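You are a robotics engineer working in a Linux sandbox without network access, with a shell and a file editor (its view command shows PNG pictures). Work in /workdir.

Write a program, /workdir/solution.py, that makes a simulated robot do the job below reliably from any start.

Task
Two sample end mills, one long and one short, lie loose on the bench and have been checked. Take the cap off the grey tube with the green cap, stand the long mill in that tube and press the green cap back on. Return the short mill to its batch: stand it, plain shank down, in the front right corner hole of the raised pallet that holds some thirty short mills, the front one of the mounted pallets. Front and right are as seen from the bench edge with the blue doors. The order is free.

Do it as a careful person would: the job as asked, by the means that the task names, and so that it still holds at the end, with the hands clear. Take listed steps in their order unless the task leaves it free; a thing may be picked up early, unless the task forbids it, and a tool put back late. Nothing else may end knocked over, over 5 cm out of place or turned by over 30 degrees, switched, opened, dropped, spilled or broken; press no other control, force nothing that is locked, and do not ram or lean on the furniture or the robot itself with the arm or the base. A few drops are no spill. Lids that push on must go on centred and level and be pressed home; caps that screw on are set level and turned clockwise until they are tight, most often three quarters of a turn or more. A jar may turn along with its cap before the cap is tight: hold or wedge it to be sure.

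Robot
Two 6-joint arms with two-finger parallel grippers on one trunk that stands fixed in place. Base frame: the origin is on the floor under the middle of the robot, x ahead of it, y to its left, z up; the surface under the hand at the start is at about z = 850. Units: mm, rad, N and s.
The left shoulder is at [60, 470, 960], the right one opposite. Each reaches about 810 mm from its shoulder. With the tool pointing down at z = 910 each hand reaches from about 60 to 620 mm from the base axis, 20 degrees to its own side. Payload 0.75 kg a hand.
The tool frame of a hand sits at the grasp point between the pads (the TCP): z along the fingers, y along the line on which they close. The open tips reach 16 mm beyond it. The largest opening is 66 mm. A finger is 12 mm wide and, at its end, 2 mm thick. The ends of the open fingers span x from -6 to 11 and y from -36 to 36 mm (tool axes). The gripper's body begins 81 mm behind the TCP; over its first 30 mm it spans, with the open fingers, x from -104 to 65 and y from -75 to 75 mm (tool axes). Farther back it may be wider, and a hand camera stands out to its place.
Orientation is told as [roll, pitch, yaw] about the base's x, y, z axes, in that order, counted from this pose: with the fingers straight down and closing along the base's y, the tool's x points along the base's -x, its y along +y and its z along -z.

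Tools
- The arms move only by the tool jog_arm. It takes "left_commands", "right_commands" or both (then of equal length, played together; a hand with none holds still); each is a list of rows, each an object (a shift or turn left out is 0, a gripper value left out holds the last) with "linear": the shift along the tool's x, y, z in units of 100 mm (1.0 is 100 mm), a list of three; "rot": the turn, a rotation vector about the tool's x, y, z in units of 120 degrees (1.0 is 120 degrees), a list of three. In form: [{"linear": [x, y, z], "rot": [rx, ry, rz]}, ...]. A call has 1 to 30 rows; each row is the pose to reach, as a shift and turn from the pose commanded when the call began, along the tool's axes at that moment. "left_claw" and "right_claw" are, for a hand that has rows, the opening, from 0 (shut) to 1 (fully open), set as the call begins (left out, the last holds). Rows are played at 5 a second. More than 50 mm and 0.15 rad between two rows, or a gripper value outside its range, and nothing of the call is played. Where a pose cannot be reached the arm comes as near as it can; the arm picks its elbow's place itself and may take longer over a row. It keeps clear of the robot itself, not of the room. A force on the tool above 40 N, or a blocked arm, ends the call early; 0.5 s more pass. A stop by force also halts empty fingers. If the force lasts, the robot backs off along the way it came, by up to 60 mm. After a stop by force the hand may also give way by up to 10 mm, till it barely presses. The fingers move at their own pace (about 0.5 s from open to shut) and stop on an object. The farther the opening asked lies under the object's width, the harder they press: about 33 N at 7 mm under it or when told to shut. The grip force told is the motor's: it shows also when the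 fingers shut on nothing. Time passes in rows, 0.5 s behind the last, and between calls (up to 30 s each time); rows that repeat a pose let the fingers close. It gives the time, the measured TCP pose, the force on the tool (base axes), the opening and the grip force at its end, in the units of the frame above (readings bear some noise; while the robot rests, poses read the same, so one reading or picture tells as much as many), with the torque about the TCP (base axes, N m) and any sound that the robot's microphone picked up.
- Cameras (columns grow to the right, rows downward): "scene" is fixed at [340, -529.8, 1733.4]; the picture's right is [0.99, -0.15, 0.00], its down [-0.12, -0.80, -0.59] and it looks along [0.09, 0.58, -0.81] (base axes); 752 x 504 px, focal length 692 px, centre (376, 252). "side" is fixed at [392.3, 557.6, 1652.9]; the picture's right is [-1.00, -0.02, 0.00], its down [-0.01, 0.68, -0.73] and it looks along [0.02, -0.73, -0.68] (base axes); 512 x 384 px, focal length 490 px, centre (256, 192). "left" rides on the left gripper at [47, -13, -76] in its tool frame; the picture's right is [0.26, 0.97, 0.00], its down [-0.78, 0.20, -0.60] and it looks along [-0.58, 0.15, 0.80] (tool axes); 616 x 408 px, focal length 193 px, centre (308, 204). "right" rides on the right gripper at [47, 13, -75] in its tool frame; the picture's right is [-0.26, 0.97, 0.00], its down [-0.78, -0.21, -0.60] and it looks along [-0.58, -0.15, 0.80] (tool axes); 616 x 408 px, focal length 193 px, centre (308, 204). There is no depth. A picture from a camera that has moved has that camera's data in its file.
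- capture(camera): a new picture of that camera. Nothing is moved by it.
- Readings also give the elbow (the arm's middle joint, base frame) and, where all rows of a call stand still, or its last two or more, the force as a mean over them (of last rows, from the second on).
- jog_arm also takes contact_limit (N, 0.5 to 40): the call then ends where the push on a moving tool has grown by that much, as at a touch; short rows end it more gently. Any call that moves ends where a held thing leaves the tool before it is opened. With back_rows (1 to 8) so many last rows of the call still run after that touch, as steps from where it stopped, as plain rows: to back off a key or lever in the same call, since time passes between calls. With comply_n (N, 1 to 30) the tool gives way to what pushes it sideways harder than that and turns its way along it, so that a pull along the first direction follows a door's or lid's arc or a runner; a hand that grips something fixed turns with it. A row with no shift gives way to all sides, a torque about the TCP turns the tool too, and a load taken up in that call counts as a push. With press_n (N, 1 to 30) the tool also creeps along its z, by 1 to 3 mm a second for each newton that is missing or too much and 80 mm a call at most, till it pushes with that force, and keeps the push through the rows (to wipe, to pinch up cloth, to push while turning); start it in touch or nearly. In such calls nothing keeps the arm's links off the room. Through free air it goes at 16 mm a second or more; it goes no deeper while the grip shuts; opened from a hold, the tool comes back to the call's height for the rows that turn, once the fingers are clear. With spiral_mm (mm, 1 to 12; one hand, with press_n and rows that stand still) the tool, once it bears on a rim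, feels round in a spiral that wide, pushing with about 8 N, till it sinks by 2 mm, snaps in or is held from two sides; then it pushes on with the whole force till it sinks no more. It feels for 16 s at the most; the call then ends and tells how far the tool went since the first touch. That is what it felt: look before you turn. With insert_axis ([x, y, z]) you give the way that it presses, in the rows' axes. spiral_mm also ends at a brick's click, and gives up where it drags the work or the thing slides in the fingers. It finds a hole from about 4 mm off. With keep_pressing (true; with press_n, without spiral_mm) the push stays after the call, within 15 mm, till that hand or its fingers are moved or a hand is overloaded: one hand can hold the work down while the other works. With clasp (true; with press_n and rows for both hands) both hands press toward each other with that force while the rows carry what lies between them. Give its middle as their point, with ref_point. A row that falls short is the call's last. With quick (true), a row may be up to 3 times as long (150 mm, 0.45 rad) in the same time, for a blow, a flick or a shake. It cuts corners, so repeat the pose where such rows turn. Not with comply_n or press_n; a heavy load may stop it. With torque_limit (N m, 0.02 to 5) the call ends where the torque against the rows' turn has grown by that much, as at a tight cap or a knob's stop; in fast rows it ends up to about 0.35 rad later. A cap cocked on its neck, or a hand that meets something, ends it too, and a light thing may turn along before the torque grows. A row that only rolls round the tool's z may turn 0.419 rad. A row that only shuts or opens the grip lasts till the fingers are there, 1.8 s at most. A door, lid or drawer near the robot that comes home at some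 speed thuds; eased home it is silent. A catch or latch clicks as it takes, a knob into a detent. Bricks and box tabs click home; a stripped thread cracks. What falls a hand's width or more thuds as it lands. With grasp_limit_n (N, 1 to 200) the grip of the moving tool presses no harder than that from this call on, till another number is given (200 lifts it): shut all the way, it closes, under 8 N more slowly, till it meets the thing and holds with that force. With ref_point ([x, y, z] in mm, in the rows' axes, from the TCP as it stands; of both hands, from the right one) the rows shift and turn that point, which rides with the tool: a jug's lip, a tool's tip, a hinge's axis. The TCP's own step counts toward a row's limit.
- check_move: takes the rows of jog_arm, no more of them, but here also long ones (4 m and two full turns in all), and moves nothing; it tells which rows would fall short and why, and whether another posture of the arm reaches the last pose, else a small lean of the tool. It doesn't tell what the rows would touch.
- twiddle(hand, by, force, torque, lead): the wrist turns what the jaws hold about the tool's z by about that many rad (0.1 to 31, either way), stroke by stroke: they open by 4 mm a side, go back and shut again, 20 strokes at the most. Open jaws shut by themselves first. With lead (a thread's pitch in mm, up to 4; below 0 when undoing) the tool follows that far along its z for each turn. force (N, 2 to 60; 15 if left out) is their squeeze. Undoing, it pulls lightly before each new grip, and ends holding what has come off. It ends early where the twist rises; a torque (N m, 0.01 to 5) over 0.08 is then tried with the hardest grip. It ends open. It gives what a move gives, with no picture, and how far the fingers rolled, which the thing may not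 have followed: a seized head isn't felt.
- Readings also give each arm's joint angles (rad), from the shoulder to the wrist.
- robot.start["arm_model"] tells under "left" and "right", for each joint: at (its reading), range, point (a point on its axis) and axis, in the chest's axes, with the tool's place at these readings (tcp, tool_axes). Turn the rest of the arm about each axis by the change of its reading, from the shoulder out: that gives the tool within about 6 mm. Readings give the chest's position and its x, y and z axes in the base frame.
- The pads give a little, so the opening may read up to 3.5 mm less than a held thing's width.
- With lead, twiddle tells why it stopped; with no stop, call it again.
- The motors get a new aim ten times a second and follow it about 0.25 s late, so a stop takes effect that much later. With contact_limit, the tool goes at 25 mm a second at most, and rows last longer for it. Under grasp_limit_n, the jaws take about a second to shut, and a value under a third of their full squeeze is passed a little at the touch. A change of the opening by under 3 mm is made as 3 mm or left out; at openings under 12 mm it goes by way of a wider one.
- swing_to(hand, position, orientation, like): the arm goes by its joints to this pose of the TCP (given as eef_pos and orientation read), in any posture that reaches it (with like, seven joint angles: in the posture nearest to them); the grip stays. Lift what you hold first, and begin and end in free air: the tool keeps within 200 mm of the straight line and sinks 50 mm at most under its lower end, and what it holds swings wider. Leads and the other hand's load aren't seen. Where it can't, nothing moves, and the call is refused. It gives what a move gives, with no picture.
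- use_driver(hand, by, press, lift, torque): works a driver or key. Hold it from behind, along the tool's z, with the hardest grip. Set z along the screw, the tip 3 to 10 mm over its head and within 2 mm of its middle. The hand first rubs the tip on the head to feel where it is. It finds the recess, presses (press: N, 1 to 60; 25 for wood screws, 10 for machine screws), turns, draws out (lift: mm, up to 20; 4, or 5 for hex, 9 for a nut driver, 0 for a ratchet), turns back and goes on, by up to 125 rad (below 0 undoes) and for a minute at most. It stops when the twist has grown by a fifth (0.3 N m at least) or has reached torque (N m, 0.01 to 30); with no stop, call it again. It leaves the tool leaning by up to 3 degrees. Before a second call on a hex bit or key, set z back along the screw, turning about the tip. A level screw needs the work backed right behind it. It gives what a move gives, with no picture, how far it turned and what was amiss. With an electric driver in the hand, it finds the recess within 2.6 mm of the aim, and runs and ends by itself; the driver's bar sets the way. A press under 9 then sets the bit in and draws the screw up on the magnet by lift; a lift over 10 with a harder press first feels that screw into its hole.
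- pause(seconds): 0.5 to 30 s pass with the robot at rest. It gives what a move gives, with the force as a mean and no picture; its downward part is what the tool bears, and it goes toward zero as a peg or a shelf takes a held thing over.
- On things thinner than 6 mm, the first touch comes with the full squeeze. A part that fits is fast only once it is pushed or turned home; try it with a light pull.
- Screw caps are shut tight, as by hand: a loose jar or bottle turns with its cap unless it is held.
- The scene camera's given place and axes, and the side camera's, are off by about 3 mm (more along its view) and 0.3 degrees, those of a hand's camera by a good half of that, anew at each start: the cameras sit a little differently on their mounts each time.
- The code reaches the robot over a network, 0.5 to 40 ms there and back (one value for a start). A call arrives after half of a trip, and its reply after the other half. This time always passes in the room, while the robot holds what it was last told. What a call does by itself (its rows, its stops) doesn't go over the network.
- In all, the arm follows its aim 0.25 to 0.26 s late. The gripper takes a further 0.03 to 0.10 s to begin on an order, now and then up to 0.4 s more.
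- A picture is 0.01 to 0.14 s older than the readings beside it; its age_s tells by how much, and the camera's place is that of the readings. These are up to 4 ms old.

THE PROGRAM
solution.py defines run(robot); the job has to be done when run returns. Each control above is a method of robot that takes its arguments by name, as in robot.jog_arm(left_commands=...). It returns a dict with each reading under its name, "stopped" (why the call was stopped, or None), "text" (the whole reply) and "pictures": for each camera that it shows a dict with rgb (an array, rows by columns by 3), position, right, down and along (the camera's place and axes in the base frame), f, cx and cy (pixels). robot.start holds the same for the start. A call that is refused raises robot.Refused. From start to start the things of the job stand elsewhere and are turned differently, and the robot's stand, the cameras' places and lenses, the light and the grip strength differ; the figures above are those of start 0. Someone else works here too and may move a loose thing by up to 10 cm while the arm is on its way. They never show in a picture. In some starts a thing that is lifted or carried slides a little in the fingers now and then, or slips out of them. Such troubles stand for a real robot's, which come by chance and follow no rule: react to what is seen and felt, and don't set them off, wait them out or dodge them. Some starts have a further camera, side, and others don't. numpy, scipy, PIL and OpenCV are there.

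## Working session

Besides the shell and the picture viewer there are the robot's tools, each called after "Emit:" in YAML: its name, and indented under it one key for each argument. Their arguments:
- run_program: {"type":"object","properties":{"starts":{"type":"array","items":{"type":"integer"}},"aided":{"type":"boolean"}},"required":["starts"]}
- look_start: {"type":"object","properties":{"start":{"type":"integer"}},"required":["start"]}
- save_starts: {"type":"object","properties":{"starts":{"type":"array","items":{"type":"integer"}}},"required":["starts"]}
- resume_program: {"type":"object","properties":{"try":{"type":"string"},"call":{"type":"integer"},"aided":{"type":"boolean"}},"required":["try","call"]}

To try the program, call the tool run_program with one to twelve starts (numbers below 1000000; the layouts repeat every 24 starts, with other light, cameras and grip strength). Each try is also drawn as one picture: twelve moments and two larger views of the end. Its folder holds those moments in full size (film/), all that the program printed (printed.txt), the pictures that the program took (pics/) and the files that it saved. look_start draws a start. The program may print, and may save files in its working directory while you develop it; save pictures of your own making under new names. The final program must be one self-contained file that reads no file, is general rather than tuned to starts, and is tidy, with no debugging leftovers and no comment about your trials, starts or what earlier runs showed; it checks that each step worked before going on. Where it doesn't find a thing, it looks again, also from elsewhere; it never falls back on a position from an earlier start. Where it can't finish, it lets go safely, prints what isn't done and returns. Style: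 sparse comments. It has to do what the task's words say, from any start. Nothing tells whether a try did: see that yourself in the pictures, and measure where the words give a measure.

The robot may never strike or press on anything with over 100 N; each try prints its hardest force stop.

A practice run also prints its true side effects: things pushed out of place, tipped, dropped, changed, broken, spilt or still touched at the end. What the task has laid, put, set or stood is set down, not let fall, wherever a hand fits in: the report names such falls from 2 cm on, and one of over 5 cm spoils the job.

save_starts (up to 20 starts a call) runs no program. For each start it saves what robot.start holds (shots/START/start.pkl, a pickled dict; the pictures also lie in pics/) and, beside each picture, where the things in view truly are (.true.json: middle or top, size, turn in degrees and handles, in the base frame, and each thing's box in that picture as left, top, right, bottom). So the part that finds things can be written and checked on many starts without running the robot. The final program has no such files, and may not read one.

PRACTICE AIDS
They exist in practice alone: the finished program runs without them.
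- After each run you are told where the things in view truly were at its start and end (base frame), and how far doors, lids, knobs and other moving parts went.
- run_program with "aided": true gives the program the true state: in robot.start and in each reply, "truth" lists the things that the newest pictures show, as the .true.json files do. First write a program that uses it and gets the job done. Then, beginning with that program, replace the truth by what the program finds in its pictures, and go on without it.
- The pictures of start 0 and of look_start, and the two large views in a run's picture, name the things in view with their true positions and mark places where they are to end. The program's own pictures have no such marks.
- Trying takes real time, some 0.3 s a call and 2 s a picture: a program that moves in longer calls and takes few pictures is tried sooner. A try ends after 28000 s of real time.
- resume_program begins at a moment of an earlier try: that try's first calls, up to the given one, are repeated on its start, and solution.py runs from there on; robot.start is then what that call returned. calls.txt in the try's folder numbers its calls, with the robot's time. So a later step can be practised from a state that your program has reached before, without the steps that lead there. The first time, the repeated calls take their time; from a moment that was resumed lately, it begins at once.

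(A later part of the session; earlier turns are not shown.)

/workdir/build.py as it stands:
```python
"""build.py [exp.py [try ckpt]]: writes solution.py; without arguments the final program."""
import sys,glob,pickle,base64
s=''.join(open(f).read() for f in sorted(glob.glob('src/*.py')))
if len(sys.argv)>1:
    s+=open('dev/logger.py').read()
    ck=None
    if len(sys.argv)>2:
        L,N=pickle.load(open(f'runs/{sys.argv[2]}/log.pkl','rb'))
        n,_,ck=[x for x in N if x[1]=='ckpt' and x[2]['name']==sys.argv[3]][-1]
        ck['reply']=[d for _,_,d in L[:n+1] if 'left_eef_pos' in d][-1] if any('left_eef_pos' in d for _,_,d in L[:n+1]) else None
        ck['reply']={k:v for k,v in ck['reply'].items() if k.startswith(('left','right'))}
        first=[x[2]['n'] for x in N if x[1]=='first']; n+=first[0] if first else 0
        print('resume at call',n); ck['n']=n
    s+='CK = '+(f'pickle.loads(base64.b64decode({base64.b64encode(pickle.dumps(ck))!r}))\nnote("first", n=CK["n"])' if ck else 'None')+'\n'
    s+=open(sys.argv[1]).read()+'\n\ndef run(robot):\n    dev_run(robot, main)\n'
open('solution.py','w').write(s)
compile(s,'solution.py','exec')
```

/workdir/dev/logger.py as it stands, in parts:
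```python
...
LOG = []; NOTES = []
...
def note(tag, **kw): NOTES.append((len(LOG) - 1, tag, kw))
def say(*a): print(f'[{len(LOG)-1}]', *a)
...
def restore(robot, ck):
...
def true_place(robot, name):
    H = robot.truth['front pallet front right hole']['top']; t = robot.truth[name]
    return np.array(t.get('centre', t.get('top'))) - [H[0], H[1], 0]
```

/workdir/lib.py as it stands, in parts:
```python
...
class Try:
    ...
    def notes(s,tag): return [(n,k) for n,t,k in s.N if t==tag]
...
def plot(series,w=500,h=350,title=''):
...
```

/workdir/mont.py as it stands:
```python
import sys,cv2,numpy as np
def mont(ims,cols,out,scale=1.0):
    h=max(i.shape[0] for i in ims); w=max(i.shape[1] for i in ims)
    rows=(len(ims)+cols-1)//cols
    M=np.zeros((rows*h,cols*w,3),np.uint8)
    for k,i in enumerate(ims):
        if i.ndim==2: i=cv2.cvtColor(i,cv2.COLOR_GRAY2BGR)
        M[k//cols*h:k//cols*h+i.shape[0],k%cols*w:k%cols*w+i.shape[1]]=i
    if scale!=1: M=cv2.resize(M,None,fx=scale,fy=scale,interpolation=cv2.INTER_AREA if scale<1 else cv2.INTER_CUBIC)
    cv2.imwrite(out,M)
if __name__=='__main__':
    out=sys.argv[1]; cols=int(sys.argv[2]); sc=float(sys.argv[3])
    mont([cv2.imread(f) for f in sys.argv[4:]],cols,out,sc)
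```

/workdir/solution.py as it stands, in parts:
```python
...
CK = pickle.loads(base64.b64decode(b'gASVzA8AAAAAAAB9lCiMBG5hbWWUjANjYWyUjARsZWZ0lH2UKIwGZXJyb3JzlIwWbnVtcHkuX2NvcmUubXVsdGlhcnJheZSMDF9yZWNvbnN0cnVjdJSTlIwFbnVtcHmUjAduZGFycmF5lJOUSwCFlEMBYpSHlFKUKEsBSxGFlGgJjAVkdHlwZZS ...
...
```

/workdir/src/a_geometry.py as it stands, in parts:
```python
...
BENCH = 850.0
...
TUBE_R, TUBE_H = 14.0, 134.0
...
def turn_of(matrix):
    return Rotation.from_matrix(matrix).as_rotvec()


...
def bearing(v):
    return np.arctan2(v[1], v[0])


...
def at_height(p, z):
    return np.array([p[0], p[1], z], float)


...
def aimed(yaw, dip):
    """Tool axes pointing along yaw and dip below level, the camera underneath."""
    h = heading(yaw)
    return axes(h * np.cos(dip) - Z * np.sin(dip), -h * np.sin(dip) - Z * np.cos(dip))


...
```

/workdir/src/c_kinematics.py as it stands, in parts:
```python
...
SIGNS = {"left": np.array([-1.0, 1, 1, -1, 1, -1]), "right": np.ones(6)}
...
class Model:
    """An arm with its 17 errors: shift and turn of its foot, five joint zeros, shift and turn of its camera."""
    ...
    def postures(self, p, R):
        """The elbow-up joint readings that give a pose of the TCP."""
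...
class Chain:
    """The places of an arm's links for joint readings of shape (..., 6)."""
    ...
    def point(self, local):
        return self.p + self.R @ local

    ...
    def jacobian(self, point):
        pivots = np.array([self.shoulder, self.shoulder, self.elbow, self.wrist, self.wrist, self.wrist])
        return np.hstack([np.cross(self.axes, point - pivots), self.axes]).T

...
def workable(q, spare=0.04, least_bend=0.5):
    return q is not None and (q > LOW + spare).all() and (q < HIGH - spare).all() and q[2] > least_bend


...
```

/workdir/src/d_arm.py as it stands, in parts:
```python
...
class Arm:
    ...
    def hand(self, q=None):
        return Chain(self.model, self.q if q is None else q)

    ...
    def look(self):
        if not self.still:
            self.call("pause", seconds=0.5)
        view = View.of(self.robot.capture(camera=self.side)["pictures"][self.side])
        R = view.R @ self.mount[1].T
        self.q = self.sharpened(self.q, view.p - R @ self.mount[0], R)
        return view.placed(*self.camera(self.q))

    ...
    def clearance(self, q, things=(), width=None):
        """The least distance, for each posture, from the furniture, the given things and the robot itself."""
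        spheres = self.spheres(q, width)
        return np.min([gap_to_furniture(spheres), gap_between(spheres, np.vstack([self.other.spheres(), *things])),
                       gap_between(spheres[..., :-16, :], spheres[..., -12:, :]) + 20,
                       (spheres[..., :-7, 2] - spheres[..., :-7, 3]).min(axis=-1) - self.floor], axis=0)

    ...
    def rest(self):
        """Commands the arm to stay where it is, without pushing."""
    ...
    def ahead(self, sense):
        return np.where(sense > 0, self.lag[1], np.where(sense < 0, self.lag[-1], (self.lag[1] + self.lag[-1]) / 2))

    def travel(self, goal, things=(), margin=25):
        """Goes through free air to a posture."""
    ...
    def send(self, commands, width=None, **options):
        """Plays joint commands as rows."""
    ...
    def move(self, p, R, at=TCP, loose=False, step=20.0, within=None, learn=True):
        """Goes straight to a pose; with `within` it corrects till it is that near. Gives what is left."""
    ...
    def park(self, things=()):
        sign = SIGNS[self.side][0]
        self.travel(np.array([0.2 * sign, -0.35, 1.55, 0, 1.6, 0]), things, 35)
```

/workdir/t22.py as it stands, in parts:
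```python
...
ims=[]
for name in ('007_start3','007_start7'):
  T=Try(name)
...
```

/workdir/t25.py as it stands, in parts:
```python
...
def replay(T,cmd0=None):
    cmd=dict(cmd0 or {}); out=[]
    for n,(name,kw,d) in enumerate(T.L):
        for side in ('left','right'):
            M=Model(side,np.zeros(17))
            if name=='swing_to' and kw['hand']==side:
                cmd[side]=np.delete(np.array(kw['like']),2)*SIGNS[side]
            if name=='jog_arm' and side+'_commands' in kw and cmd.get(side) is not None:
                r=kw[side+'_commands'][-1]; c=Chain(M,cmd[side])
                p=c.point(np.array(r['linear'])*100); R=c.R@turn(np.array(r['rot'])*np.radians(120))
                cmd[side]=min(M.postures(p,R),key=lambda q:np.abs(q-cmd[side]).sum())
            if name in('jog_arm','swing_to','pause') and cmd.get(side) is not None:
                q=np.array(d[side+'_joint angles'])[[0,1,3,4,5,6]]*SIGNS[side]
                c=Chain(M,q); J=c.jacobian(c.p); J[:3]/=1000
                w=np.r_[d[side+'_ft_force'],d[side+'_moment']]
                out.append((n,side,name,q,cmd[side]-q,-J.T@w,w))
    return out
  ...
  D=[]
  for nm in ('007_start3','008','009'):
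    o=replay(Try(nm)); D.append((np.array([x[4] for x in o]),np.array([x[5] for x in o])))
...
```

View /workdir/v/a.png

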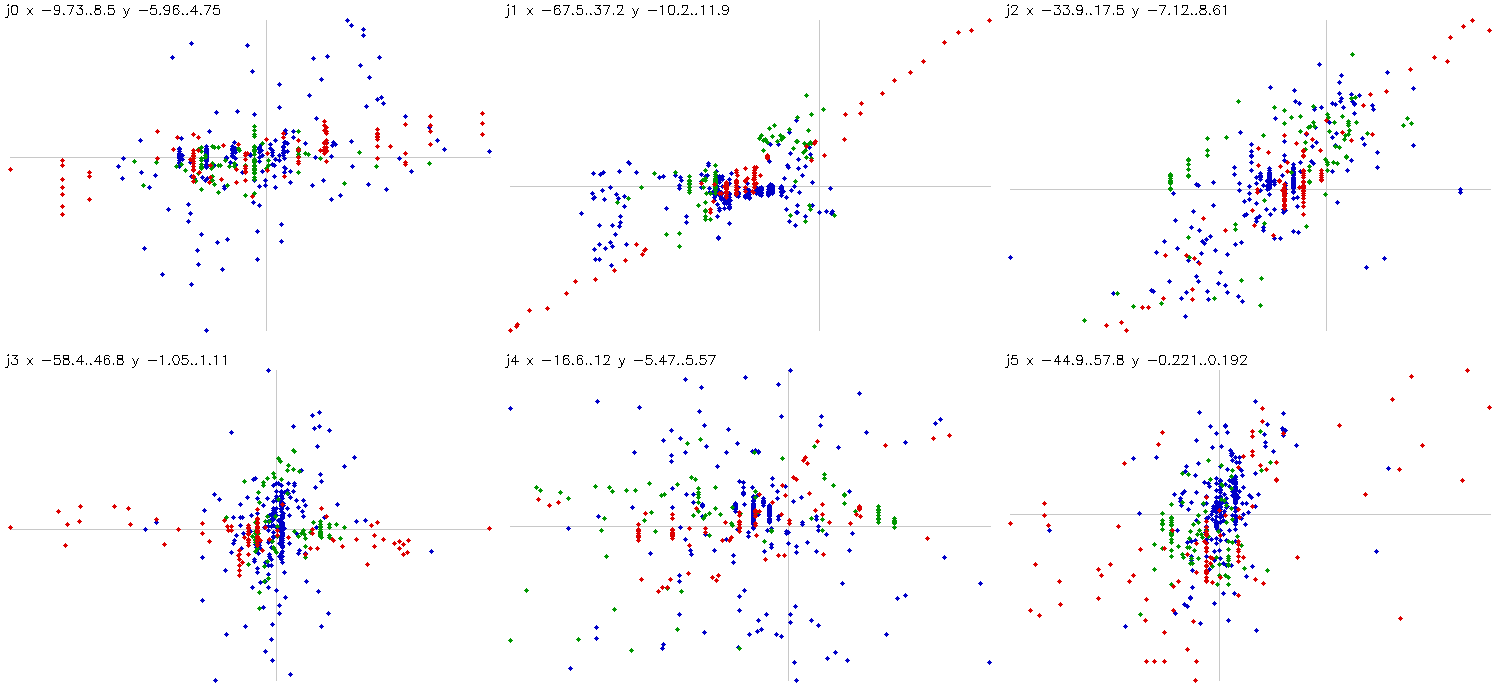

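```bash
cd /workdir && cat > t26.py <<'E'
from t25 import *
np.set_printoptions(precision=1,suppress=True,linewidth=200)
o=replay(Try('009'))
for n,side,name,q,lag,tau,w in o:
    if side=='left' and n>=26: print(n,name[:3],np.round(q*1000).astype(int),lag*1000,tau,w[:3])
E
python t26.py; python - <<'E'
import pickle
L,N=pickle.load(open('/workdir/runs/009_start3/log.pkl','rb'))
print(L[94][2]['text'][:1800])
E
```

```text
26 jog [-949  229 1822   70  108   -3] [ -4.1 -11.4  -2.5  21.6   4.2 -26. ] [ 0.9  2.   1.9 -0.   0.6 -0.1] [-0.5 -2.1  4.2]
27 pau [-949  229 1822   70  108   -3] [ -4.1 -11.4  -2.5  21.6   4.2 -26. ] [-0.1  2.1  2.  -0.1  0.6 -0.1] [ 1.1 -1.3  4.2]
30 jog [-949  229 1819   87  117  -21] [ -6.7 -14.7 -13.2 -26.3   8.3  25.5] [-1.5 -0.3 -1.5  0.1 -0.4  0.1] [-0.8  5.4 -1.6]
32 jog [-948  229 1812   51  138   21] [ -7.7 -39.9 -10.8   9.1  -3.5 -15.8] [-0.3 -4.1 -2.1 -0.1 -0.5 -0.1] [ 2.6 -2.7 -7.7]
34 jog [-949  227 1810   47  145   23] [ -6.7 -42.3 -13.6  12.3  -1.4 -17.1] [-0.5 -5.2 -3.7 -0.1 -1.2 -0. ] [  1.2  -0.2 -10. ]
36 jog [-949  225 1806   44  157   26] [ -6.7 -44.6 -14.4  14.5  -4.2 -19.3] [-0.7 -6.  -5.1 -0.1 -1.8 -0.1] [ -0.2   2.3 -11.4]
38 jog [-948  225 1801   40  168   31] [ -7.7 -48.9 -14.3  17.7  -6.  -23.5] [-0.1 -6.6 -5.1 -0.1 -1.7 -0.1] [ -0.1   0.3 -12.5]
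40 jog [-948  225 1796   28  180   47] [ -7.7 -53.1 -14.4  28.8  -8.8 -38.6] [-0.3 -6.7 -5.6 -0.2 -1.9 -0.1] [ -0.6   1.6 -12.9]
42 jog [-948  223 1794   30  185   47] [ -7.7 -55.2 -17.5  25.9  -4.6 -37.6] [-1.7 -7.5 -5.5 -0.1 -1.8  0. ] [  2.9   0.9 -14.2]
44 jog [-948  223 1791   28  194   47] [ -7.7 -59.2 -19.7  26.9  -4.3 -36.7] [-1.  -8.6 -6.  -0.1 -1.9 -0. ] [  2.8  -0.9 -16. ]
46 jog [-948  223 1785   26  206   49] [ -7.7 -63.2 -19.   27.9  -7.1 -37.6] [-1.3 -8.8 -6.  -0.1 -1.9 -0. ] [  3.3  -1.  -16.4]
48 jog [-948  222 1782   26  216   52] [ -7.7 -66.  -21.5  26.9  -7.8 -39.6] [-0.8 -9.9 -7.1 -0.1 -2.3 -0.1] [  2.1  -0.7 -18.5]
50 jog [-946  218 1777   24  225   54] [ -9.7 -65.8 -22.   27.9  -7.5 -40.5] [-0.4 -9.7 -6.7 -0.2 -2.2 -0.1] [  2.2  -1.9 -18. ]
52 jog [-948  216 1773   31  234   49] [ -7.7 -67.5 -23.6  19.9  -7.2 -34.4] [ -2.  -10.2  -6.9  -0.2  -2.2  -0.1] [  4.9  -0.7 -18.8]
54 jog [-951  183 1761   40  234   28] [  2.1 -38.1 -17.3   9.9   2.1 -12.3] [ 0.2 -4.5 -3.3  0.1 -1.   0.1] [ 0.1 -1.  -8.6]
56 jog [-949  180 1752   38  246   30] [  0.1 -38.6 -14.1  10.9  -0.6 -13.2] [-0.4 -4.8 -3.5  0.1 -1.1  0.1] [ 1.2 -0.2 -9.1]
58 jog [-949  176 1747   40  255   28] [  0.1 -38.  -15.    8.   -0.3 -10.2] [ 0.1 -4.5 -3.4 -0.  -1.  -0. ] [ 0.1 -0.6 -8.5]
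60 jog [-951  176 1747   44  258   21] [ -1.1 -13.7  -2.2  -9.8  -1.8  10.1] [-0.4  1.4  2.9  0.   1.1  0.1] [ 4.5 -5.   3.7]
61 pau [-951  176 1749   44  258   19] [ -1.1 -13.7  -4.2  -9.8  -1.8  12.1] [-0.9  0.3  0.9 -0.   0.5  0.1] [ 2.7 -1.1  0.4]
64 jog [-948  213 1796   12  178   59] [ -3.4 -23.1  -8.   29.   -3.4 -34.1] [ 0.7 -1.  -1.  -0.1 -0.4 -0.1] [-1.5  0.1 -1.9]
65 jog [-948  213 1789   21  173   51] [ -1.7 -25.7  -3.2 -10.7  -1.    8.7] [-0.7  0.2  2.4  0.   0.9  0.1] [ 5.9 -6.   1.7]
66 jog [-951  206 1792   59  175    7] [  0.7 -21.4  -5.1 -43.2  -3.8  43.5] [-0.7 -0.5  0.4  0.1  0.1  0.1] [ 2.7 -1.9 -0.4]
67 jog [-951  204 1791   42  169   21] [ -1.1 -20.7  -4.5   7.9   1.3 -12. ] [ 0.4  0.1  2.7 -0.   1.2 -0. ] [ 5.2 -8.6  1.2]
68 jog [-953  199 1794   58  169    5] [  2.2 -16.1  -7.4 -21.5   2.5  16.6] [ 0.9 -0.3 -0.  -0.   0.1 -0.1] [-0.9 -1.5 -0.8]
69 pau [-953  199 1794   47  169   14] [  2.2 -16.1  -7.4 -10.5   2.5   7.6] [ 1.2 -0.  -0.1 -0.   0.1 -0.1] [-2.1 -0.7 -0.6]
72 jog [-951  204 1805   72  155  -10] [  5.3   5.4  -5.  -31.9   4.   31.1] [0.1 3.4 1.2 0.  0.4 0. ] [-3.4  4.3  5.4]
74 jog [-951  208 1805   84  150  -17] [  5.3   5.6   0.  -45.9  -0.2  38.4] [-0.3  5.1  3.5  0.   1.1  0.1] [-0.7  1.6  9.6]
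76 jog [-951  209 1806   84  141  -17] [  5.3   8.9   3.9 -46.2  -0.4  38.7] [ 1.1  5.2  4.2 -0.1  1.5 -0.1] [-1.2 -1.8 10. ]
78 jog [-951  213 1810   96  131  -30] [  5.3   9.3   4.7 -58.4   0.5  51.9] [-0.2  5.9  4.8  0.   1.7  0. ] [ 0.7 -0.6 11.2]
80 jog [-948  213 1813   30  122   38] [  2.3  13.7   6.4   7.4   0.3 -15.8] [ 0.5  6.7  5.  -0.1  1.7 -0.1] [-1.1  0.  12.3]
82 jog [-948  215 1815   31  112   38] [  2.3  16.3   9.    6.4   1.2 -15.6] [ 0.9  7.5  6.1 -0.2  2.2 -0.2] [-0.8 -1.6 13.9]
84 jog [-948  216 1817   40  103   28] [ 2.3 19.9 11.6 -3.   1.  -5.6] [ 0.3  8.1  6.7 -0.2  2.5 -0.1] [ 0.3 -1.6 15. ]
86 jog [-948  218 1820   44   94   26] [ 2.3 22.6 13.  -7.   0.9 -3.3] [-0.1  8.9  6.5 -0.1  2.3 -0. ] [-0.8  1.2 16.2]
88 jog [-948  218 1824   44   80   28] [ 2.3 27.4 13.3 -7.3  5.8 -5.3] [ 0.2 10.3  7.7 -0.2  2.9 -0.2] [-0.9  0.6 18.6]
90 jog [-948  220 1824   45   75   28] [ 2.3 30.2 17.5 -8.3  1.7 -5. ] [ 1.1 11.   8.1 -0.2  3.  -0.2] [-2.5  0.3 19.8]
92 jog [-948  222 1831   51   59   23] [  2.3  33.2  14.6 -14.6   8.7   0. ] [ 0.8 11.2  8.3 -0.1  3.1 -0.1] [-2.1  0.1 20.1]
94 jog [-948  223 1834   61   49   14] [  2.3  37.2  15.7 -24.6   9.6   9.2] [ 0.3 11.9  8.6 -0.1  3.3 -0.1] [-1.8  1.4 21.3]
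96 jog [-946  222 1834   37   49   33] [ -2.6 -17.9  -4.2  12.5  -0.4 -18.4] [ 0.3 -0.1  1.4 -0.1  0.4 -0.1] [ 3.  -4.8  0.7]
97 pau [-946  222 1836   26   47   40] [ -2.6 -17.9  -6.2  23.5   1.6 -25.4] [ 0.7  0.8  1.9 -0.1  0.6 -0.1] [ 2.  -4.8  2.4]
clock: 241.6
left_eef_pos: [387.9, 14.3, 997.4]
left_orientation: [0.127, -1.032, -1.094]
left_ft_force: [-1.8, 1.4, 21.3]
left_moment: [0.24, -0.04, 0.11]
left_grip_width: 31.3
left_finger_force: 26.1
left_joint angles: [0.948, 0.223, 0.0, 1.834, -0.061, 0.049, -0.014]
left_elbow: [132.9, 368.8, 1239.0]
right_eef_pos: [424.7, -4.8, 934.9]
right_orientation: [0.189, -1.144, 0.69]
right_ft_force: [1.5, -2.1, -0.3]
right_moment: [-0.08, 0.3, -0.07]
right_grip_width: 26.4
right_finger_force: 24.1
right_joint angles: [0.909, 0.426, 0.0, 1.838, 0.044, -0.274, 0.049]
right_elbow: [169.9, -329.1, 1208.1]
left joints allow a turn about the tool's z of: [3.316, -3.316]
chest position: [-0.2, 0.0, 960.2]
chest axes: [[1.0, 0.0, 0.0002], [0.0, 1.0, 0.0], [-0.0002, 0.0, 1.0]]
```

```bash
cd /workdir
cat > dev/x4.py <<'E'
K=np.array([200,265,400,100,300,100.])
def shove(arm,q,at,F):
    h=arm.hand(q); tau=h.jacobian(h.point(at))[:3].T@F/1000
    return q+arm.ahead(np.sign(tau)*(np.abs(tau)>0.01*np.linalg.norm(F)*3))+tau/K
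def st(robot):
    robot.capture(camera='scene'); c=true_place(robot,'tube cap'); t=true_place(robot,'long tool tube')
    return f"cap{c}{robot.truth['tube cap']['tilt']} tube{t}{robot.truth['long tool tube']['tilt']}"
def main(robot):
    left,right=restore(robot,CK); left.floor=right.floor=BENCH
    tube=np.array([-231,123,0.]); hl=bearing(tube-left.model.shoulder)
    Rl=aimed(hl,0.6); al=np.array([0,0,8.]); c=at_height(tube,981)+[-2,2,0]
    left.move(c+Z*20,Rl,al,True,within=1); say(st(robot))
    left.move(c+Z*14,Rl,al,True); say(st(robot))
    q=left.q.copy(); h0=left.hand(q)
    for F in range(2,34,3):
        cmd=shove(left,q,al,-Z*F); s=left.send([cmd]*3); txt=LOG[-1][2]['text']; h=left.hand()
        say(F,h.point(al)-h0.point(al),np.degrees(turn_of(h0.R.T@h.R)),left.force,st(robot),s or '',[l for l in txt.splitlines() if 'sound' in l or 'hear' in l] or '')
        if s: break
    left.rest(); left.look(); right.look(); say(st(robot))
E
python build.py dev/x4.py 009_start3 off
```

```text
resume at call 219
```

Emit:
resume_program:
  try: "009_start3"
  call: 219
  aided: true

```text
start 3: the program ran to its end; ended at 244 s after 34 calls; force stops 0; side effects: tube is still touched; picture: runs/010_start3/film.png
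truly, at the start (base frame, mm): long tool tube middle [396.0, 20.0, 917.0], turned -120.0 degrees; long sample mill middle [341.0, 150.0, 855.0], turned -90.0 degrees; tube top [396.0, 20.0, 854.0], turned -120.0 degrees; short sample mill middle [360.0, -120.0, 855.0], turned -90.0 degrees; front pallet front right hole top [631.0, -107.0, 977.0], turned -90.0 degrees; tube cap middle [396.0, 20.0, 980.0], turned -120.0 degrees; short end mill middle [631.0, -47.0, 1021.0], turned 157.0 degrees; short end mill middle [631.0, -27.0, 1021.0], turned -108.0 degrees; short end mill middle [631.0, -7.0, 1021.0], turned 136.0 degrees; short end mill middle [651.0, -46.0, 1021.0], turned -174.0 degrees; short end mill middle [651.0, -27.0, 1021.0], turned 79.0 degrees; short end mill middle [651.0, -7.0, 1021.0], turned 82.0 degrees; short end mill middle [671.0, -47.0, 1021.0], turned -128.0 degrees; short end mill middle [671.0, -27.0, 1021.0], turned 44.0 degrees; short end mill middle [671.0, -7.0, 1021.0], turned 147.0 degrees; short end mill middle [691.0, -67.0, 1021.0], turned 159.0 degrees
truly, at the end (base frame, mm): long tool tube middle [399.0, 17.0, 917.0], turned -122.0 degrees; long sample mill middle [341.0, 150.0, 855.0], turned -90.0 degrees; tube top [398.0, 17.0, 854.0], turned -122.0 degrees; short sample mill middle [360.0, -120.0, 855.0], turned -90.0 degrees; front pallet front right hole top [631.0, -107.0, 977.0], turned -90.0 degrees; short end mill middle [631.0, -7.0, 1021.0], turned 136.0 degrees; short end mill middle [631.0, -27.0, 1021.0], turned -108.0 degrees; short end mill middle [631.0, -47.0, 1021.0], turned 157.0 degrees; short end mill middle [651.0, -7.0, 1021.0], turned 82.0 degrees; short end mill middle [651.0, -27.0, 1021.0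], turned 79.0 degrees; short end mill middle [651.0, -46.0, 1021.0], turned -174.0 degrees; short end mill middle [671.0, -7.0, 1021.0], turned 147.0 degrees; short end mill middle [671.0, -27.0, 1021.0], turned 44.0 degrees; short end mill middle [671.0, -47.0, 1021.0], turned -128.0 degrees; short end mill middle [691.0, -7.0, 1021.0], turned 86.0 degrees; short end mill middle [691.0, -27.0, 1021.0], turned 167.0 degrees
truly, parts that move: measure key slides from 0 (shut) to 4 (open) mm: -0 at the start, -0 to -0 on the way, -0 at the end; gauge probe slides from 0 (shut) to 80 (open) mm: 0 at the start, 0 to 0 on the way, 0 at the end
[5] cap[-228.  121.  997.]0 tube[-231.  125.  921.]2
[7] cap[-228.  121.  993.]2 tube[-231.  124.  919.]2
[9] 2 [-0.5 -0.4 -1.5] [ 0.1  0.2 -0.3] [-0.3 -1.6 10.1] cap[-228.  121.  991.]2 tube[-232.  124.  917.]2  
[11] 5 [-0.6 -0.4 -1.6] [ 0.   0.1 -0.3] [ 1.  -0.9 12.1] cap[-229.  121.  991.]2 tube[-232.  124.  917.]1  
[13] 8 [-0.5 -0.5 -1.7] [ 0.   0.1 -0.4] [-2.9  5.1 11.9] cap[-229.  121.  991.]3 tube[-232.  124.  917.]1  
[15] 11 [-0.5 -0.6 -1.8] [-0.1 -0.  -0.6] [ 1.7 -1.5 19.2] cap[-229.  121.  991.]3 tube[-232.  124.  917.]1  
[17] 14 [-0.8 -0.7 -2.2] [-0.  -0.2 -0.7] [-1.2 -0.1 19.7] cap[-229.  121.  991.]5 tube[-232.  124.  917.]1  
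[19] 17 [-1.4 -0.6 -5.1] [ 0.3  0.3 -0.9] [ 0.3 -3.  20.9] cap[-229.  120.  989.]19 tube[-232.  125.  917.]1  
[21] 20 [-2.3 -0.2 -9.8] [ 0.   0.9 -0.7] [-3.1  3.8 18.2] cap[-229.  120.  987.]37 tube[-233.  125.  917.]1  
[23] 23 [ -2.2  -0.2 -10.2] [ 0.2  1.  -0.4] [-3.2  5.3 20.7] cap[-229.  119.  987.]37 tube[-233.  125.  917.]1  
[25] 26 [ -2.3   0.1 -12.9] [ 0.2  1.2 -0.4] [ 1.1 -2.1 26. ] cap[-228.  119.  986.]38 tube[-233.  125.  917.]1  
[27] 29 [ -2.5   1.1 -16.7] [ 0.2  1.8 -0.4] [-0.9 -0.3 25.1] cap[-228.  119.  986.]38 tube[-233.  124.  917.]0  ['heard: thud']
[29] 32 [ -2.6   1.1 -17.1] [ 0.1  1.7 -0.4] [-0.2  1.4 26.2] cap[-228.  119.  986.]38 tube[-233.  124.  917.]0  
[34] cap[-228.  119.  986.]38 tube[-232.  124.  917.]0
```

```bash
cd /workdir && sed -i 's/c=at_height(tube,981)+\[-2,2,0\]/c=at_height(tube,981)+[-4.2,4,0]/; s/left.move(c+Z\*14,Rl,al,True); say(st(robot))/left.look(); right.look(); left.move(c+Z*14,Rl,al,True); say(st(robot)); left.look(); right.look()/' dev/x4.py && python build.py dev/x4.py 009_start3 off
```

```text
resume at call 219
```

Emit:
resume_program:
  try: "009_start3"
  call: 219
  aided: true

```text
start 3: the program ran to its end; ended at 247 s after 41 calls; force stops 0; side effects: tube is still touched; tube/cap is still touched; picture: runs/011_start3/film.png
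truly, at the start (base frame, mm): long tool tube middle [396.0, 20.0, 917.0], turned -120.0 degrees; long sample mill middle [341.0, 150.0, 855.0], turned -90.0 degrees; tube top [396.0, 20.0, 854.0], turned -120.0 degrees; short sample mill middle [360.0, -120.0, 855.0], turned -90.0 degrees; front pallet front right hole top [631.0, -107.0, 977.0], turned -90.0 degrees; tube cap middle [396.0, 20.0, 980.0], turned -120.0 degrees; short end mill middle [631.0, -47.0, 1021.0], turned 157.0 degrees; short end mill middle [631.0, -27.0, 1021.0], turned -108.0 degrees; short end mill middle [631.0, -7.0, 1021.0], turned 136.0 degrees; short end mill middle [651.0, -46.0, 1021.0], turned -174.0 degrees; short end mill middle [651.0, -27.0, 1021.0], turned 79.0 degrees; short end mill middle [651.0, -7.0, 1021.0], turned 82.0 degrees; short end mill middle [671.0, -47.0, 1021.0], turned -128.0 degrees; short end mill middle [671.0, -27.0, 1021.0], turned 44.0 degrees; short end mill middle [671.0, -7.0, 1021.0], turned 147.0 degrees; short end mill middle [691.0, -67.0, 1021.0], turned 159.0 degrees
truly, at the end (base frame, mm): long tool tube middle [398.0, 18.0, 917.0], turned -121.0 degrees; long sample mill middle [341.0, 150.0, 855.0], turned -90.0 degrees; tube top [398.0, 19.0, 854.0], turned -121.0 degrees; short sample mill middle [360.0, -120.0, 855.0], turned -90.0 degrees; front pallet front right hole top [631.0, -107.0, 977.0], turned -90.0 degrees; tube cap middle [398.0, 18.0, 980.0], turned -123.0 degrees; short end mill middle [631.0, -7.0, 1021.0], turned 136.0 degrees; short end mill middle [631.0, -27.0, 1021.0], turned -108.0 degrees; short end mill middle [631.0, -47.0, 1021.0], turned 157.0 degrees; short end mill middle [651.0, -7.0, 1021.0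], turned 82.0 degrees; short end mill middle [651.0, -27.0, 1021.0], turned 79.0 degrees; short end mill middle [651.0, -46.0, 1021.0], turned -174.0 degrees; short end mill middle [671.0, -7.0, 1021.0], turned 147.0 degrees; short end mill middle [671.0, -27.0, 1021.0], turned 44.0 degrees; short end mill middle [671.0, -47.0, 1021.0], turned -128.0 degrees; short end mill middle [691.0, -7.0, 1021.0], turned 86.0 degrees
[6] cap[-231.  122.  996.]1 tube[-231.  125.  920.]2
[11] cap[-232.  124.  985.]0 tube[-232.  125.  920.]2
[16] 2 [-0.2 -0.1 -1.1] [-0.   0.1 -0.1] [ 2.1 -4.3  9.7] cap[-232.  124.  984.]0 tube[-232.  126.  920.]2  
[18] 5 [-0.6 -0.1 -2.6] [-0.2  0.3  0.1] [ 2.9 -2.8 10.1] cap[-233.  124.  983.]0 tube[-233.  125.  918.]1  
[20] 8 [-0.7 -0.3 -3.9] [-0.2  0.4  0.2] [ 1.2  0.1 12.3] cap[-233.  124.  981.]0 tube[-233.  125.  917.]1  
[22] 11 [-0.7 -0.5 -4.1] [-0.   0.3  0.1] [-3.4  2.9 11.8] cap[-233.  124.  981.]0 tube[-233.  125.  917.]1  
[24] 14 [-0.9 -0.5 -4.3] [0.1 0.3 0.2] [ 0.7 -2.3 16.2] cap[-233.  124.  981.]0 tube[-233.  125.  917.]1  
[26] 17 [-1.2 -0.3 -5.1] [0.  0.5 0.3] [ 3.4 -2.1 19.4] cap[-233.  124.  980.]1 tube[-233.  125.  917.]1  ['heard: snap']
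[28] 20 [-1.1 -0.4 -5.1] [0.1 0.2 0.3] [ 1.6 -3.6 23.4] cap[-233.  124.  980.]1 tube[-233.  125.  917.]1  
[30] 23 [-1.2 -0.4 -5.3] [0.2 0.2 0.3] [ 2.1  1.6 21.9] cap[-233.  124.  980.]1 tube[-233.  125.  917.]1  
[32] 26 [-1.3 -0.4 -5.5] [ 0.   0.3 -0.3] [ 0.7  0.3 24.4] cap[-233.  124.  980.]1 tube[-233.  125.  917.]1  
[34] 29 [-1.2 -0.3 -5.8] [-0.   0.2 -0.4] [ 1.7 -6.  30.2] cap[-233.  124.  980.]1 tube[-233.  125.  917.]1  
[36] 32 [-1.3  0.1 -6.5] [-0.1  0.4 -0.3] [ 0.6  0.2 27. ] cap[-233.  124.  980.]1 tube[-233.  125.  917.]1  
[41] cap[-233.  125.  980.]1 tube[-233.  125.  917.]1
```

```bash
cd /workdir
cat > t27.py <<'E'
from t25 import *
np.set_printoptions(precision=1,suppress=True,linewidth=200)
T9=Try('009'); ck=[k for n,k in T9.notes('ckpt') if k['name']=='off'][0]; print({s:v*1000 for s,v in ck['left']['lag'].items()})
M=Model('left',ck['left']['errors'])
o=replay(Try('011'),{'left':ck['left']['command']})
for n,side,name,q,lag,tau,w in o:
    if side=='left' and n<20: print(n,name[:3],np.round(q*1000).astype(int),lag*1000,Chain(M,q).point([0,0,8.]),w[:3])
E
python t27.py
```

```text
{1: array([ 0.9,  7.7,  6.7, -3.2,  5.6,  7. ]), -1: array([ -5.6, -33.9, -12.9,  -8.5,   0.1,  -0.3])}
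1 jog [-949  204 1794   54  176   12] [ -2.7 -14.4  -5.5 -12.3  -1.5  12.2] [-235.5  128.1  998.5] [0.3 0.7 0.3]
2 jog [-953  204 1792   65  173    0] [  0.8 -15.4  -4.3 -18.9  -0.1  19.1] [-236.5  126.3  999.9] [-2.4  4.5 -1.3]
3 jog [-951  204 1792   58  173    9] [ -1.4 -16.2  -3.9  -3.6  -0.5   0.7] [-235.8  126.8  999.9] [ 1.2 -1.4  1. ]
4 jog [-949  204 1792   24  175   40] [ -2.3 -17.   -4.6  25.8  -2.4 -24.9] [-236.   127.   999.6] [ 3.8 -6.8  2.8]
5 jog [-949  202 1792   24  173   44] [ -0.3 -15.6  -4.4  -1.4  -0.6   1.2] [-235.9  126.8 1001. ] [-1.   0.1 -0.5]
7 pau [-949  202 1792   23  175   45] [ -0.3 -15.6  -4.4  -0.4  -2.6   0.2] [-236.   127.  1000.7] [-2.6  1.9 -1.5]
10 jog [-948  216 1808   17  155   52] [ -0.6 -21.5 -10.7   4.9  -1.6  -4.8] [-236.3  128.2  989.2] [-1.6  1.2 -3.5]
12 pau [-948  216 1808   17  157   52] [ -0.6 -21.5 -10.7   4.9  -3.6  -4.8] [-236.5  128.4  988.8] [-1.3  1.2 -5.4]
15 jog [-949  216 1810   23  157   45] [-0.   4.5  3.6 -6.8  3.8 10. ] [-237.1  128.6  988. ] [ 2.1 -4.3  9.7]
17 jog [-951  218 1812   51  157   21] [  2.    8.9   4.8 -34.8   5.5  34. ] [-237.5  128.8  986. ] [ 2.9 -2.8 10.1]
19 jog [-953  220 1812   59  157   14] [  4.   13.2   8.1 -42.7   7.2  41. ] [-238.2  128.3  984.8] [ 1.2  0.1 12.3]
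```

```bash
cd /workdir && cat > t28.py <<'E'
from t25 import *
def grav(q):
    a=q[1]; b=q[1]+q[2]; h=Chain(Model('right',np.zeros(17)),np.r_[0,q[1:]]); hx=h.R[0,2]
    up=(59.5*np.cos(a)+300*np.sin(a))/1000; fo=0.3*np.sin(b)
    g4=0.9*0.08*hx; g2=g4+0.9*fo+0.9*fo*0.5; g1=g2+1.8*up+0.8*up*0.7
    return 9.8*np.array([0,g1,g2,0,g4,0])
ims=[]; S={}
for nm in ('007_start3','007_start7','006_start0'):
  for sd in ('left','right'):
    o=[x for x in replay(Try(nm)) if x[1]==sd]
    for a,b in zip(o,o[1:]):
        if b[2]=='swing_to':
            for j in range(6):
                if abs(b[3][j]-a[3][j])>0.03: S.setdefault(j,{}).setdefault(nm+sd,[]).append((grav(b[3])[j] if j in(1,2,4) else b[3][j]-a[3][j],b[4][j]*1000))
mont([plot([np.array(v).T for v in S[j].values()],title=f'j{j}') for j in range(6)],3,'v/a.png',1)
E
python t28.py
```

```text
(no output)
```

View /workdir/v/a.png

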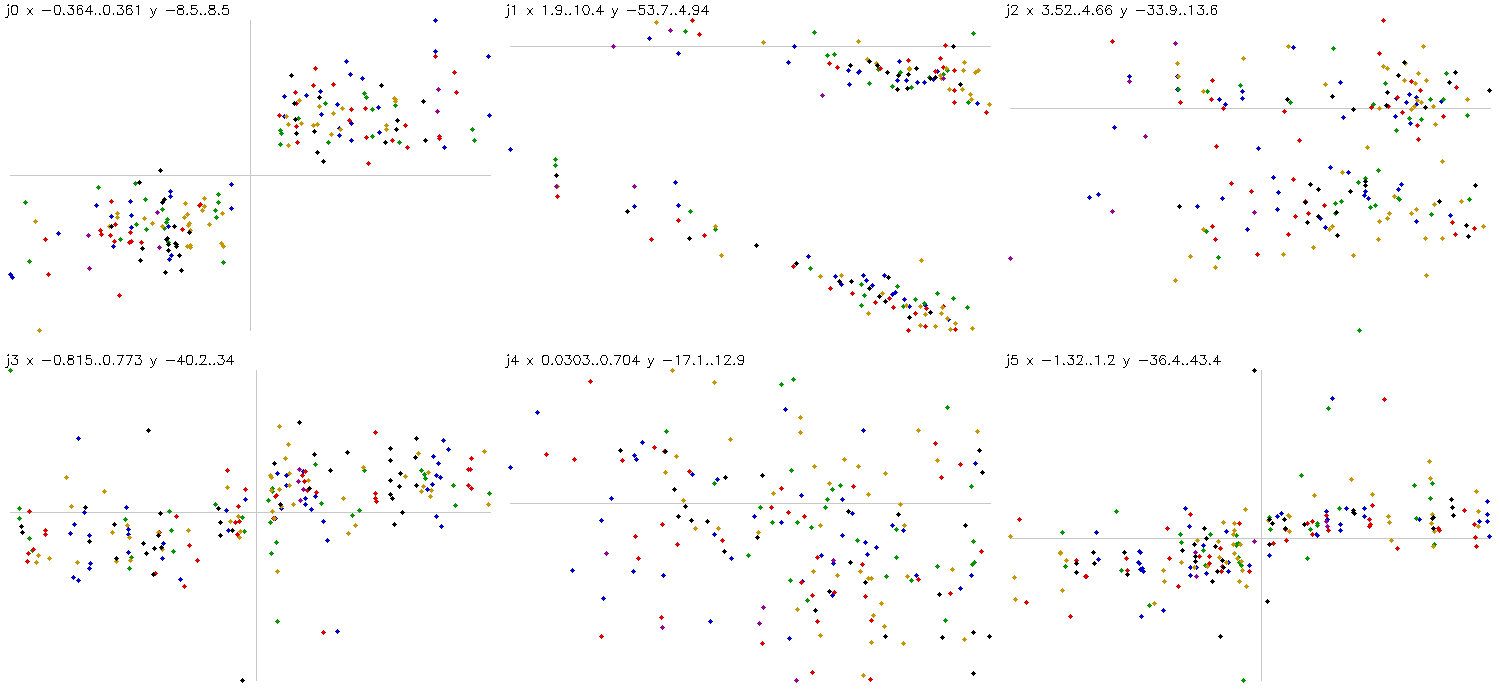

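```bash
cd /workdir && cat > dev/x5.py <<'E'
def main(robot):
    left,right=restore(robot,CK); left.floor=right.floor=BENCH+TUBE_H
    rg=np.random.default_rng(5)
    for arm in (right,left):
        sg=SIGNS[arm.side][0]
        for k in range(7):
            while True:
                p=np.array([rg.uniform(-380,-60),rg.uniform(-50,300),rg.uniform(1030,1100)]); R=aimed(bearing(p-arm.model.shoulder)+rg.uniform(-.2,.2),rg.uniform(0.2,1.3))
                qs=[q for q in arm.model.postures(p,R) if workable(q) and abs(q[3])<1.2 and abs(q[4])>0.3 and arm.clearance(q)>25]
                if qs: break
            arm.travel(qs[0]); c=arm.command.copy()
            def go(c,tag,n=1,hold=1):
                arm.send(list(np.linspace(arm.command,c,n+1)[1:])+[c]*hold); note('id',side=arm.side,k=k,kind=tag,c=c.copy(),q=arm.q.copy())
            S=np.array([1,1,-1,1,1,1])
            for n in (1,6):
              for s in (1,-1):
                go(c+s*S*0.05,f'big{n}',n)
            if k<2:
                W=np.array([.25,1,.6,.25,.35,.25])
                for d in list(range(0,21))+list(range(20,-21,-1)):
                    go(c-S*0.05+S*W*0.003*d,'ramp',1,0)
        arm.park()
E
python build.py dev/x5.py 007_start3 cal
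```

```text
resume at call 156
```

Emit:
resume_program:
  try: "007_start3"
  call: 156

```text
start 3: the program ran to its end; ended at 487 s after 348 calls; force stops 0; side effects: none; picture: runs/012_start3/film.png
truly, at the start (base frame, mm): long tool tube middle [396.0, 20.0, 917.0], turned -120.0 degrees; long sample mill middle [341.0, 150.0, 855.0], turned -90.0 degrees; tube top [396.0, 20.0, 854.0], turned -120.0 degrees; short sample mill middle [360.0, -120.0, 855.0], turned -90.0 degrees; front pallet front right hole top [631.0, -107.0, 977.0], turned -90.0 degrees; tube cap middle [396.0, 20.0, 980.0], turned -120.0 degrees; short end mill middle [631.0, -47.0, 1021.0], turned 157.0 degrees; short end mill middle [631.0, -27.0, 1021.0], turned -108.0 degrees; short end mill middle [631.0, -7.0, 1021.0], turned 136.0 degrees; short end mill middle [651.0, -46.0, 1021.0], turned -174.0 degrees; short end mill middle [651.0, -27.0, 1021.0], turned 79.0 degrees; short end mill middle [651.0, -7.0, 1021.0], turned 82.0 degrees; short end mill middle [671.0, -47.0, 1021.0], turned -128.0 degrees; short end mill middle [671.0, -27.0, 1021.0], turned 44.0 degrees; short end mill middle [671.0, -7.0, 1021.0], turned 147.0 degrees; short end mill middle [691.0, -67.0, 1021.0], turned 159.0 degrees
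truly, at the end (base frame, mm): long tool tube middle [396.0, 20.0, 917.0], turned -120.0 degrees; long sample mill middle [341.0, 150.0, 855.0], turned -90.0 degrees; tube top [396.0, 20.0, 854.0], turned -120.0 degrees; short sample mill middle [360.0, -120.0, 855.0], turned -90.0 degrees; front pallet front right hole top [631.0, -107.0, 977.0], turned -90.0 degrees; tube cap middle [350.0, 570.0, 940.0], turned -90.0 degrees; short tool tube middle [350.0, 570.0, 897.0], turned -90.0 degrees; tube cap middle [350.0, 650.0, 940.0], turned -90.0 degrees; short tool tube middle [350.0, 650.0, 897.0], turned -90.0 degrees; measure key middle [610.0, 330.0, 889.0], slid to -0.0 (shut 0.0, open 4.0); gauge probe middle [666.0, 346.0, 897.0], slid to 0.0 (shut 0.0, open 80.0); tube cap middle [396.0, 20.0, 980.0], turned -120.0 degrees
truly, parts that move: measure key slides from 0 (shut) to 4 (open) mm: -0 at the start, -0 to -0 on the way, -0 at the end; gauge probe slides from 0 (shut) to 80 (open) mm: 0 at the start, 0 to 0 on the way, 0 at the end
```

```bash
cd /workdir && cat > t29.py <<'E'
from lib import *
def grav(q):
    a=q[1]; b=q[1]+q[2]; h=Chain(Model('right',np.zeros(17)),np.r_[0,q[1:]]); hx=h.R[0,2]
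    up=(59.5*np.cos(a)+300*np.sin(a))/1000; fo=0.3*np.sin(b)
    g4=0.9*0.08*hx; g2=g4+0.9*fo+0.9*fo*0.5; g1=g2+1.8*up+0.8*up*0.7
    return 9.8*np.array([0,g1,g2,0,g4,0])
T=Try('012'); N=[k for n,k in T.notes('id')]; ims=[]
for j in range(6):
    ser=[]
    for sd in ('right','left'):
      for k in (0,1):
        r=[x for x in N if x['kind']=='ramp' and x['side']==sd and x['k']==k]
        ser.append((np.arange(len(r)),np.array([(x['c']-x['q'])[j]*1000 for x in r])))
    ims.append(plot(ser,title=f'ramp j{j}'))
for j in range(6):
    ser=[]
    for sd in ('right','left'):
      for kind in ('big1','big6'):
        r=[x for x in N if x['kind']==kind and x['side']==sd]
        ser.append((np.array([grav(x['q'])[j] if j in(1,2,4) else x['q'][4] for x in r]),np.array([(x['c']-x['q'])[j]*1000 for x in r])))
    ims.append(plot(ser,title=f'big j{j}'))
mont(ims,3,'v/a.png',1)
E
python t29.py
```

```text
(no output)
```

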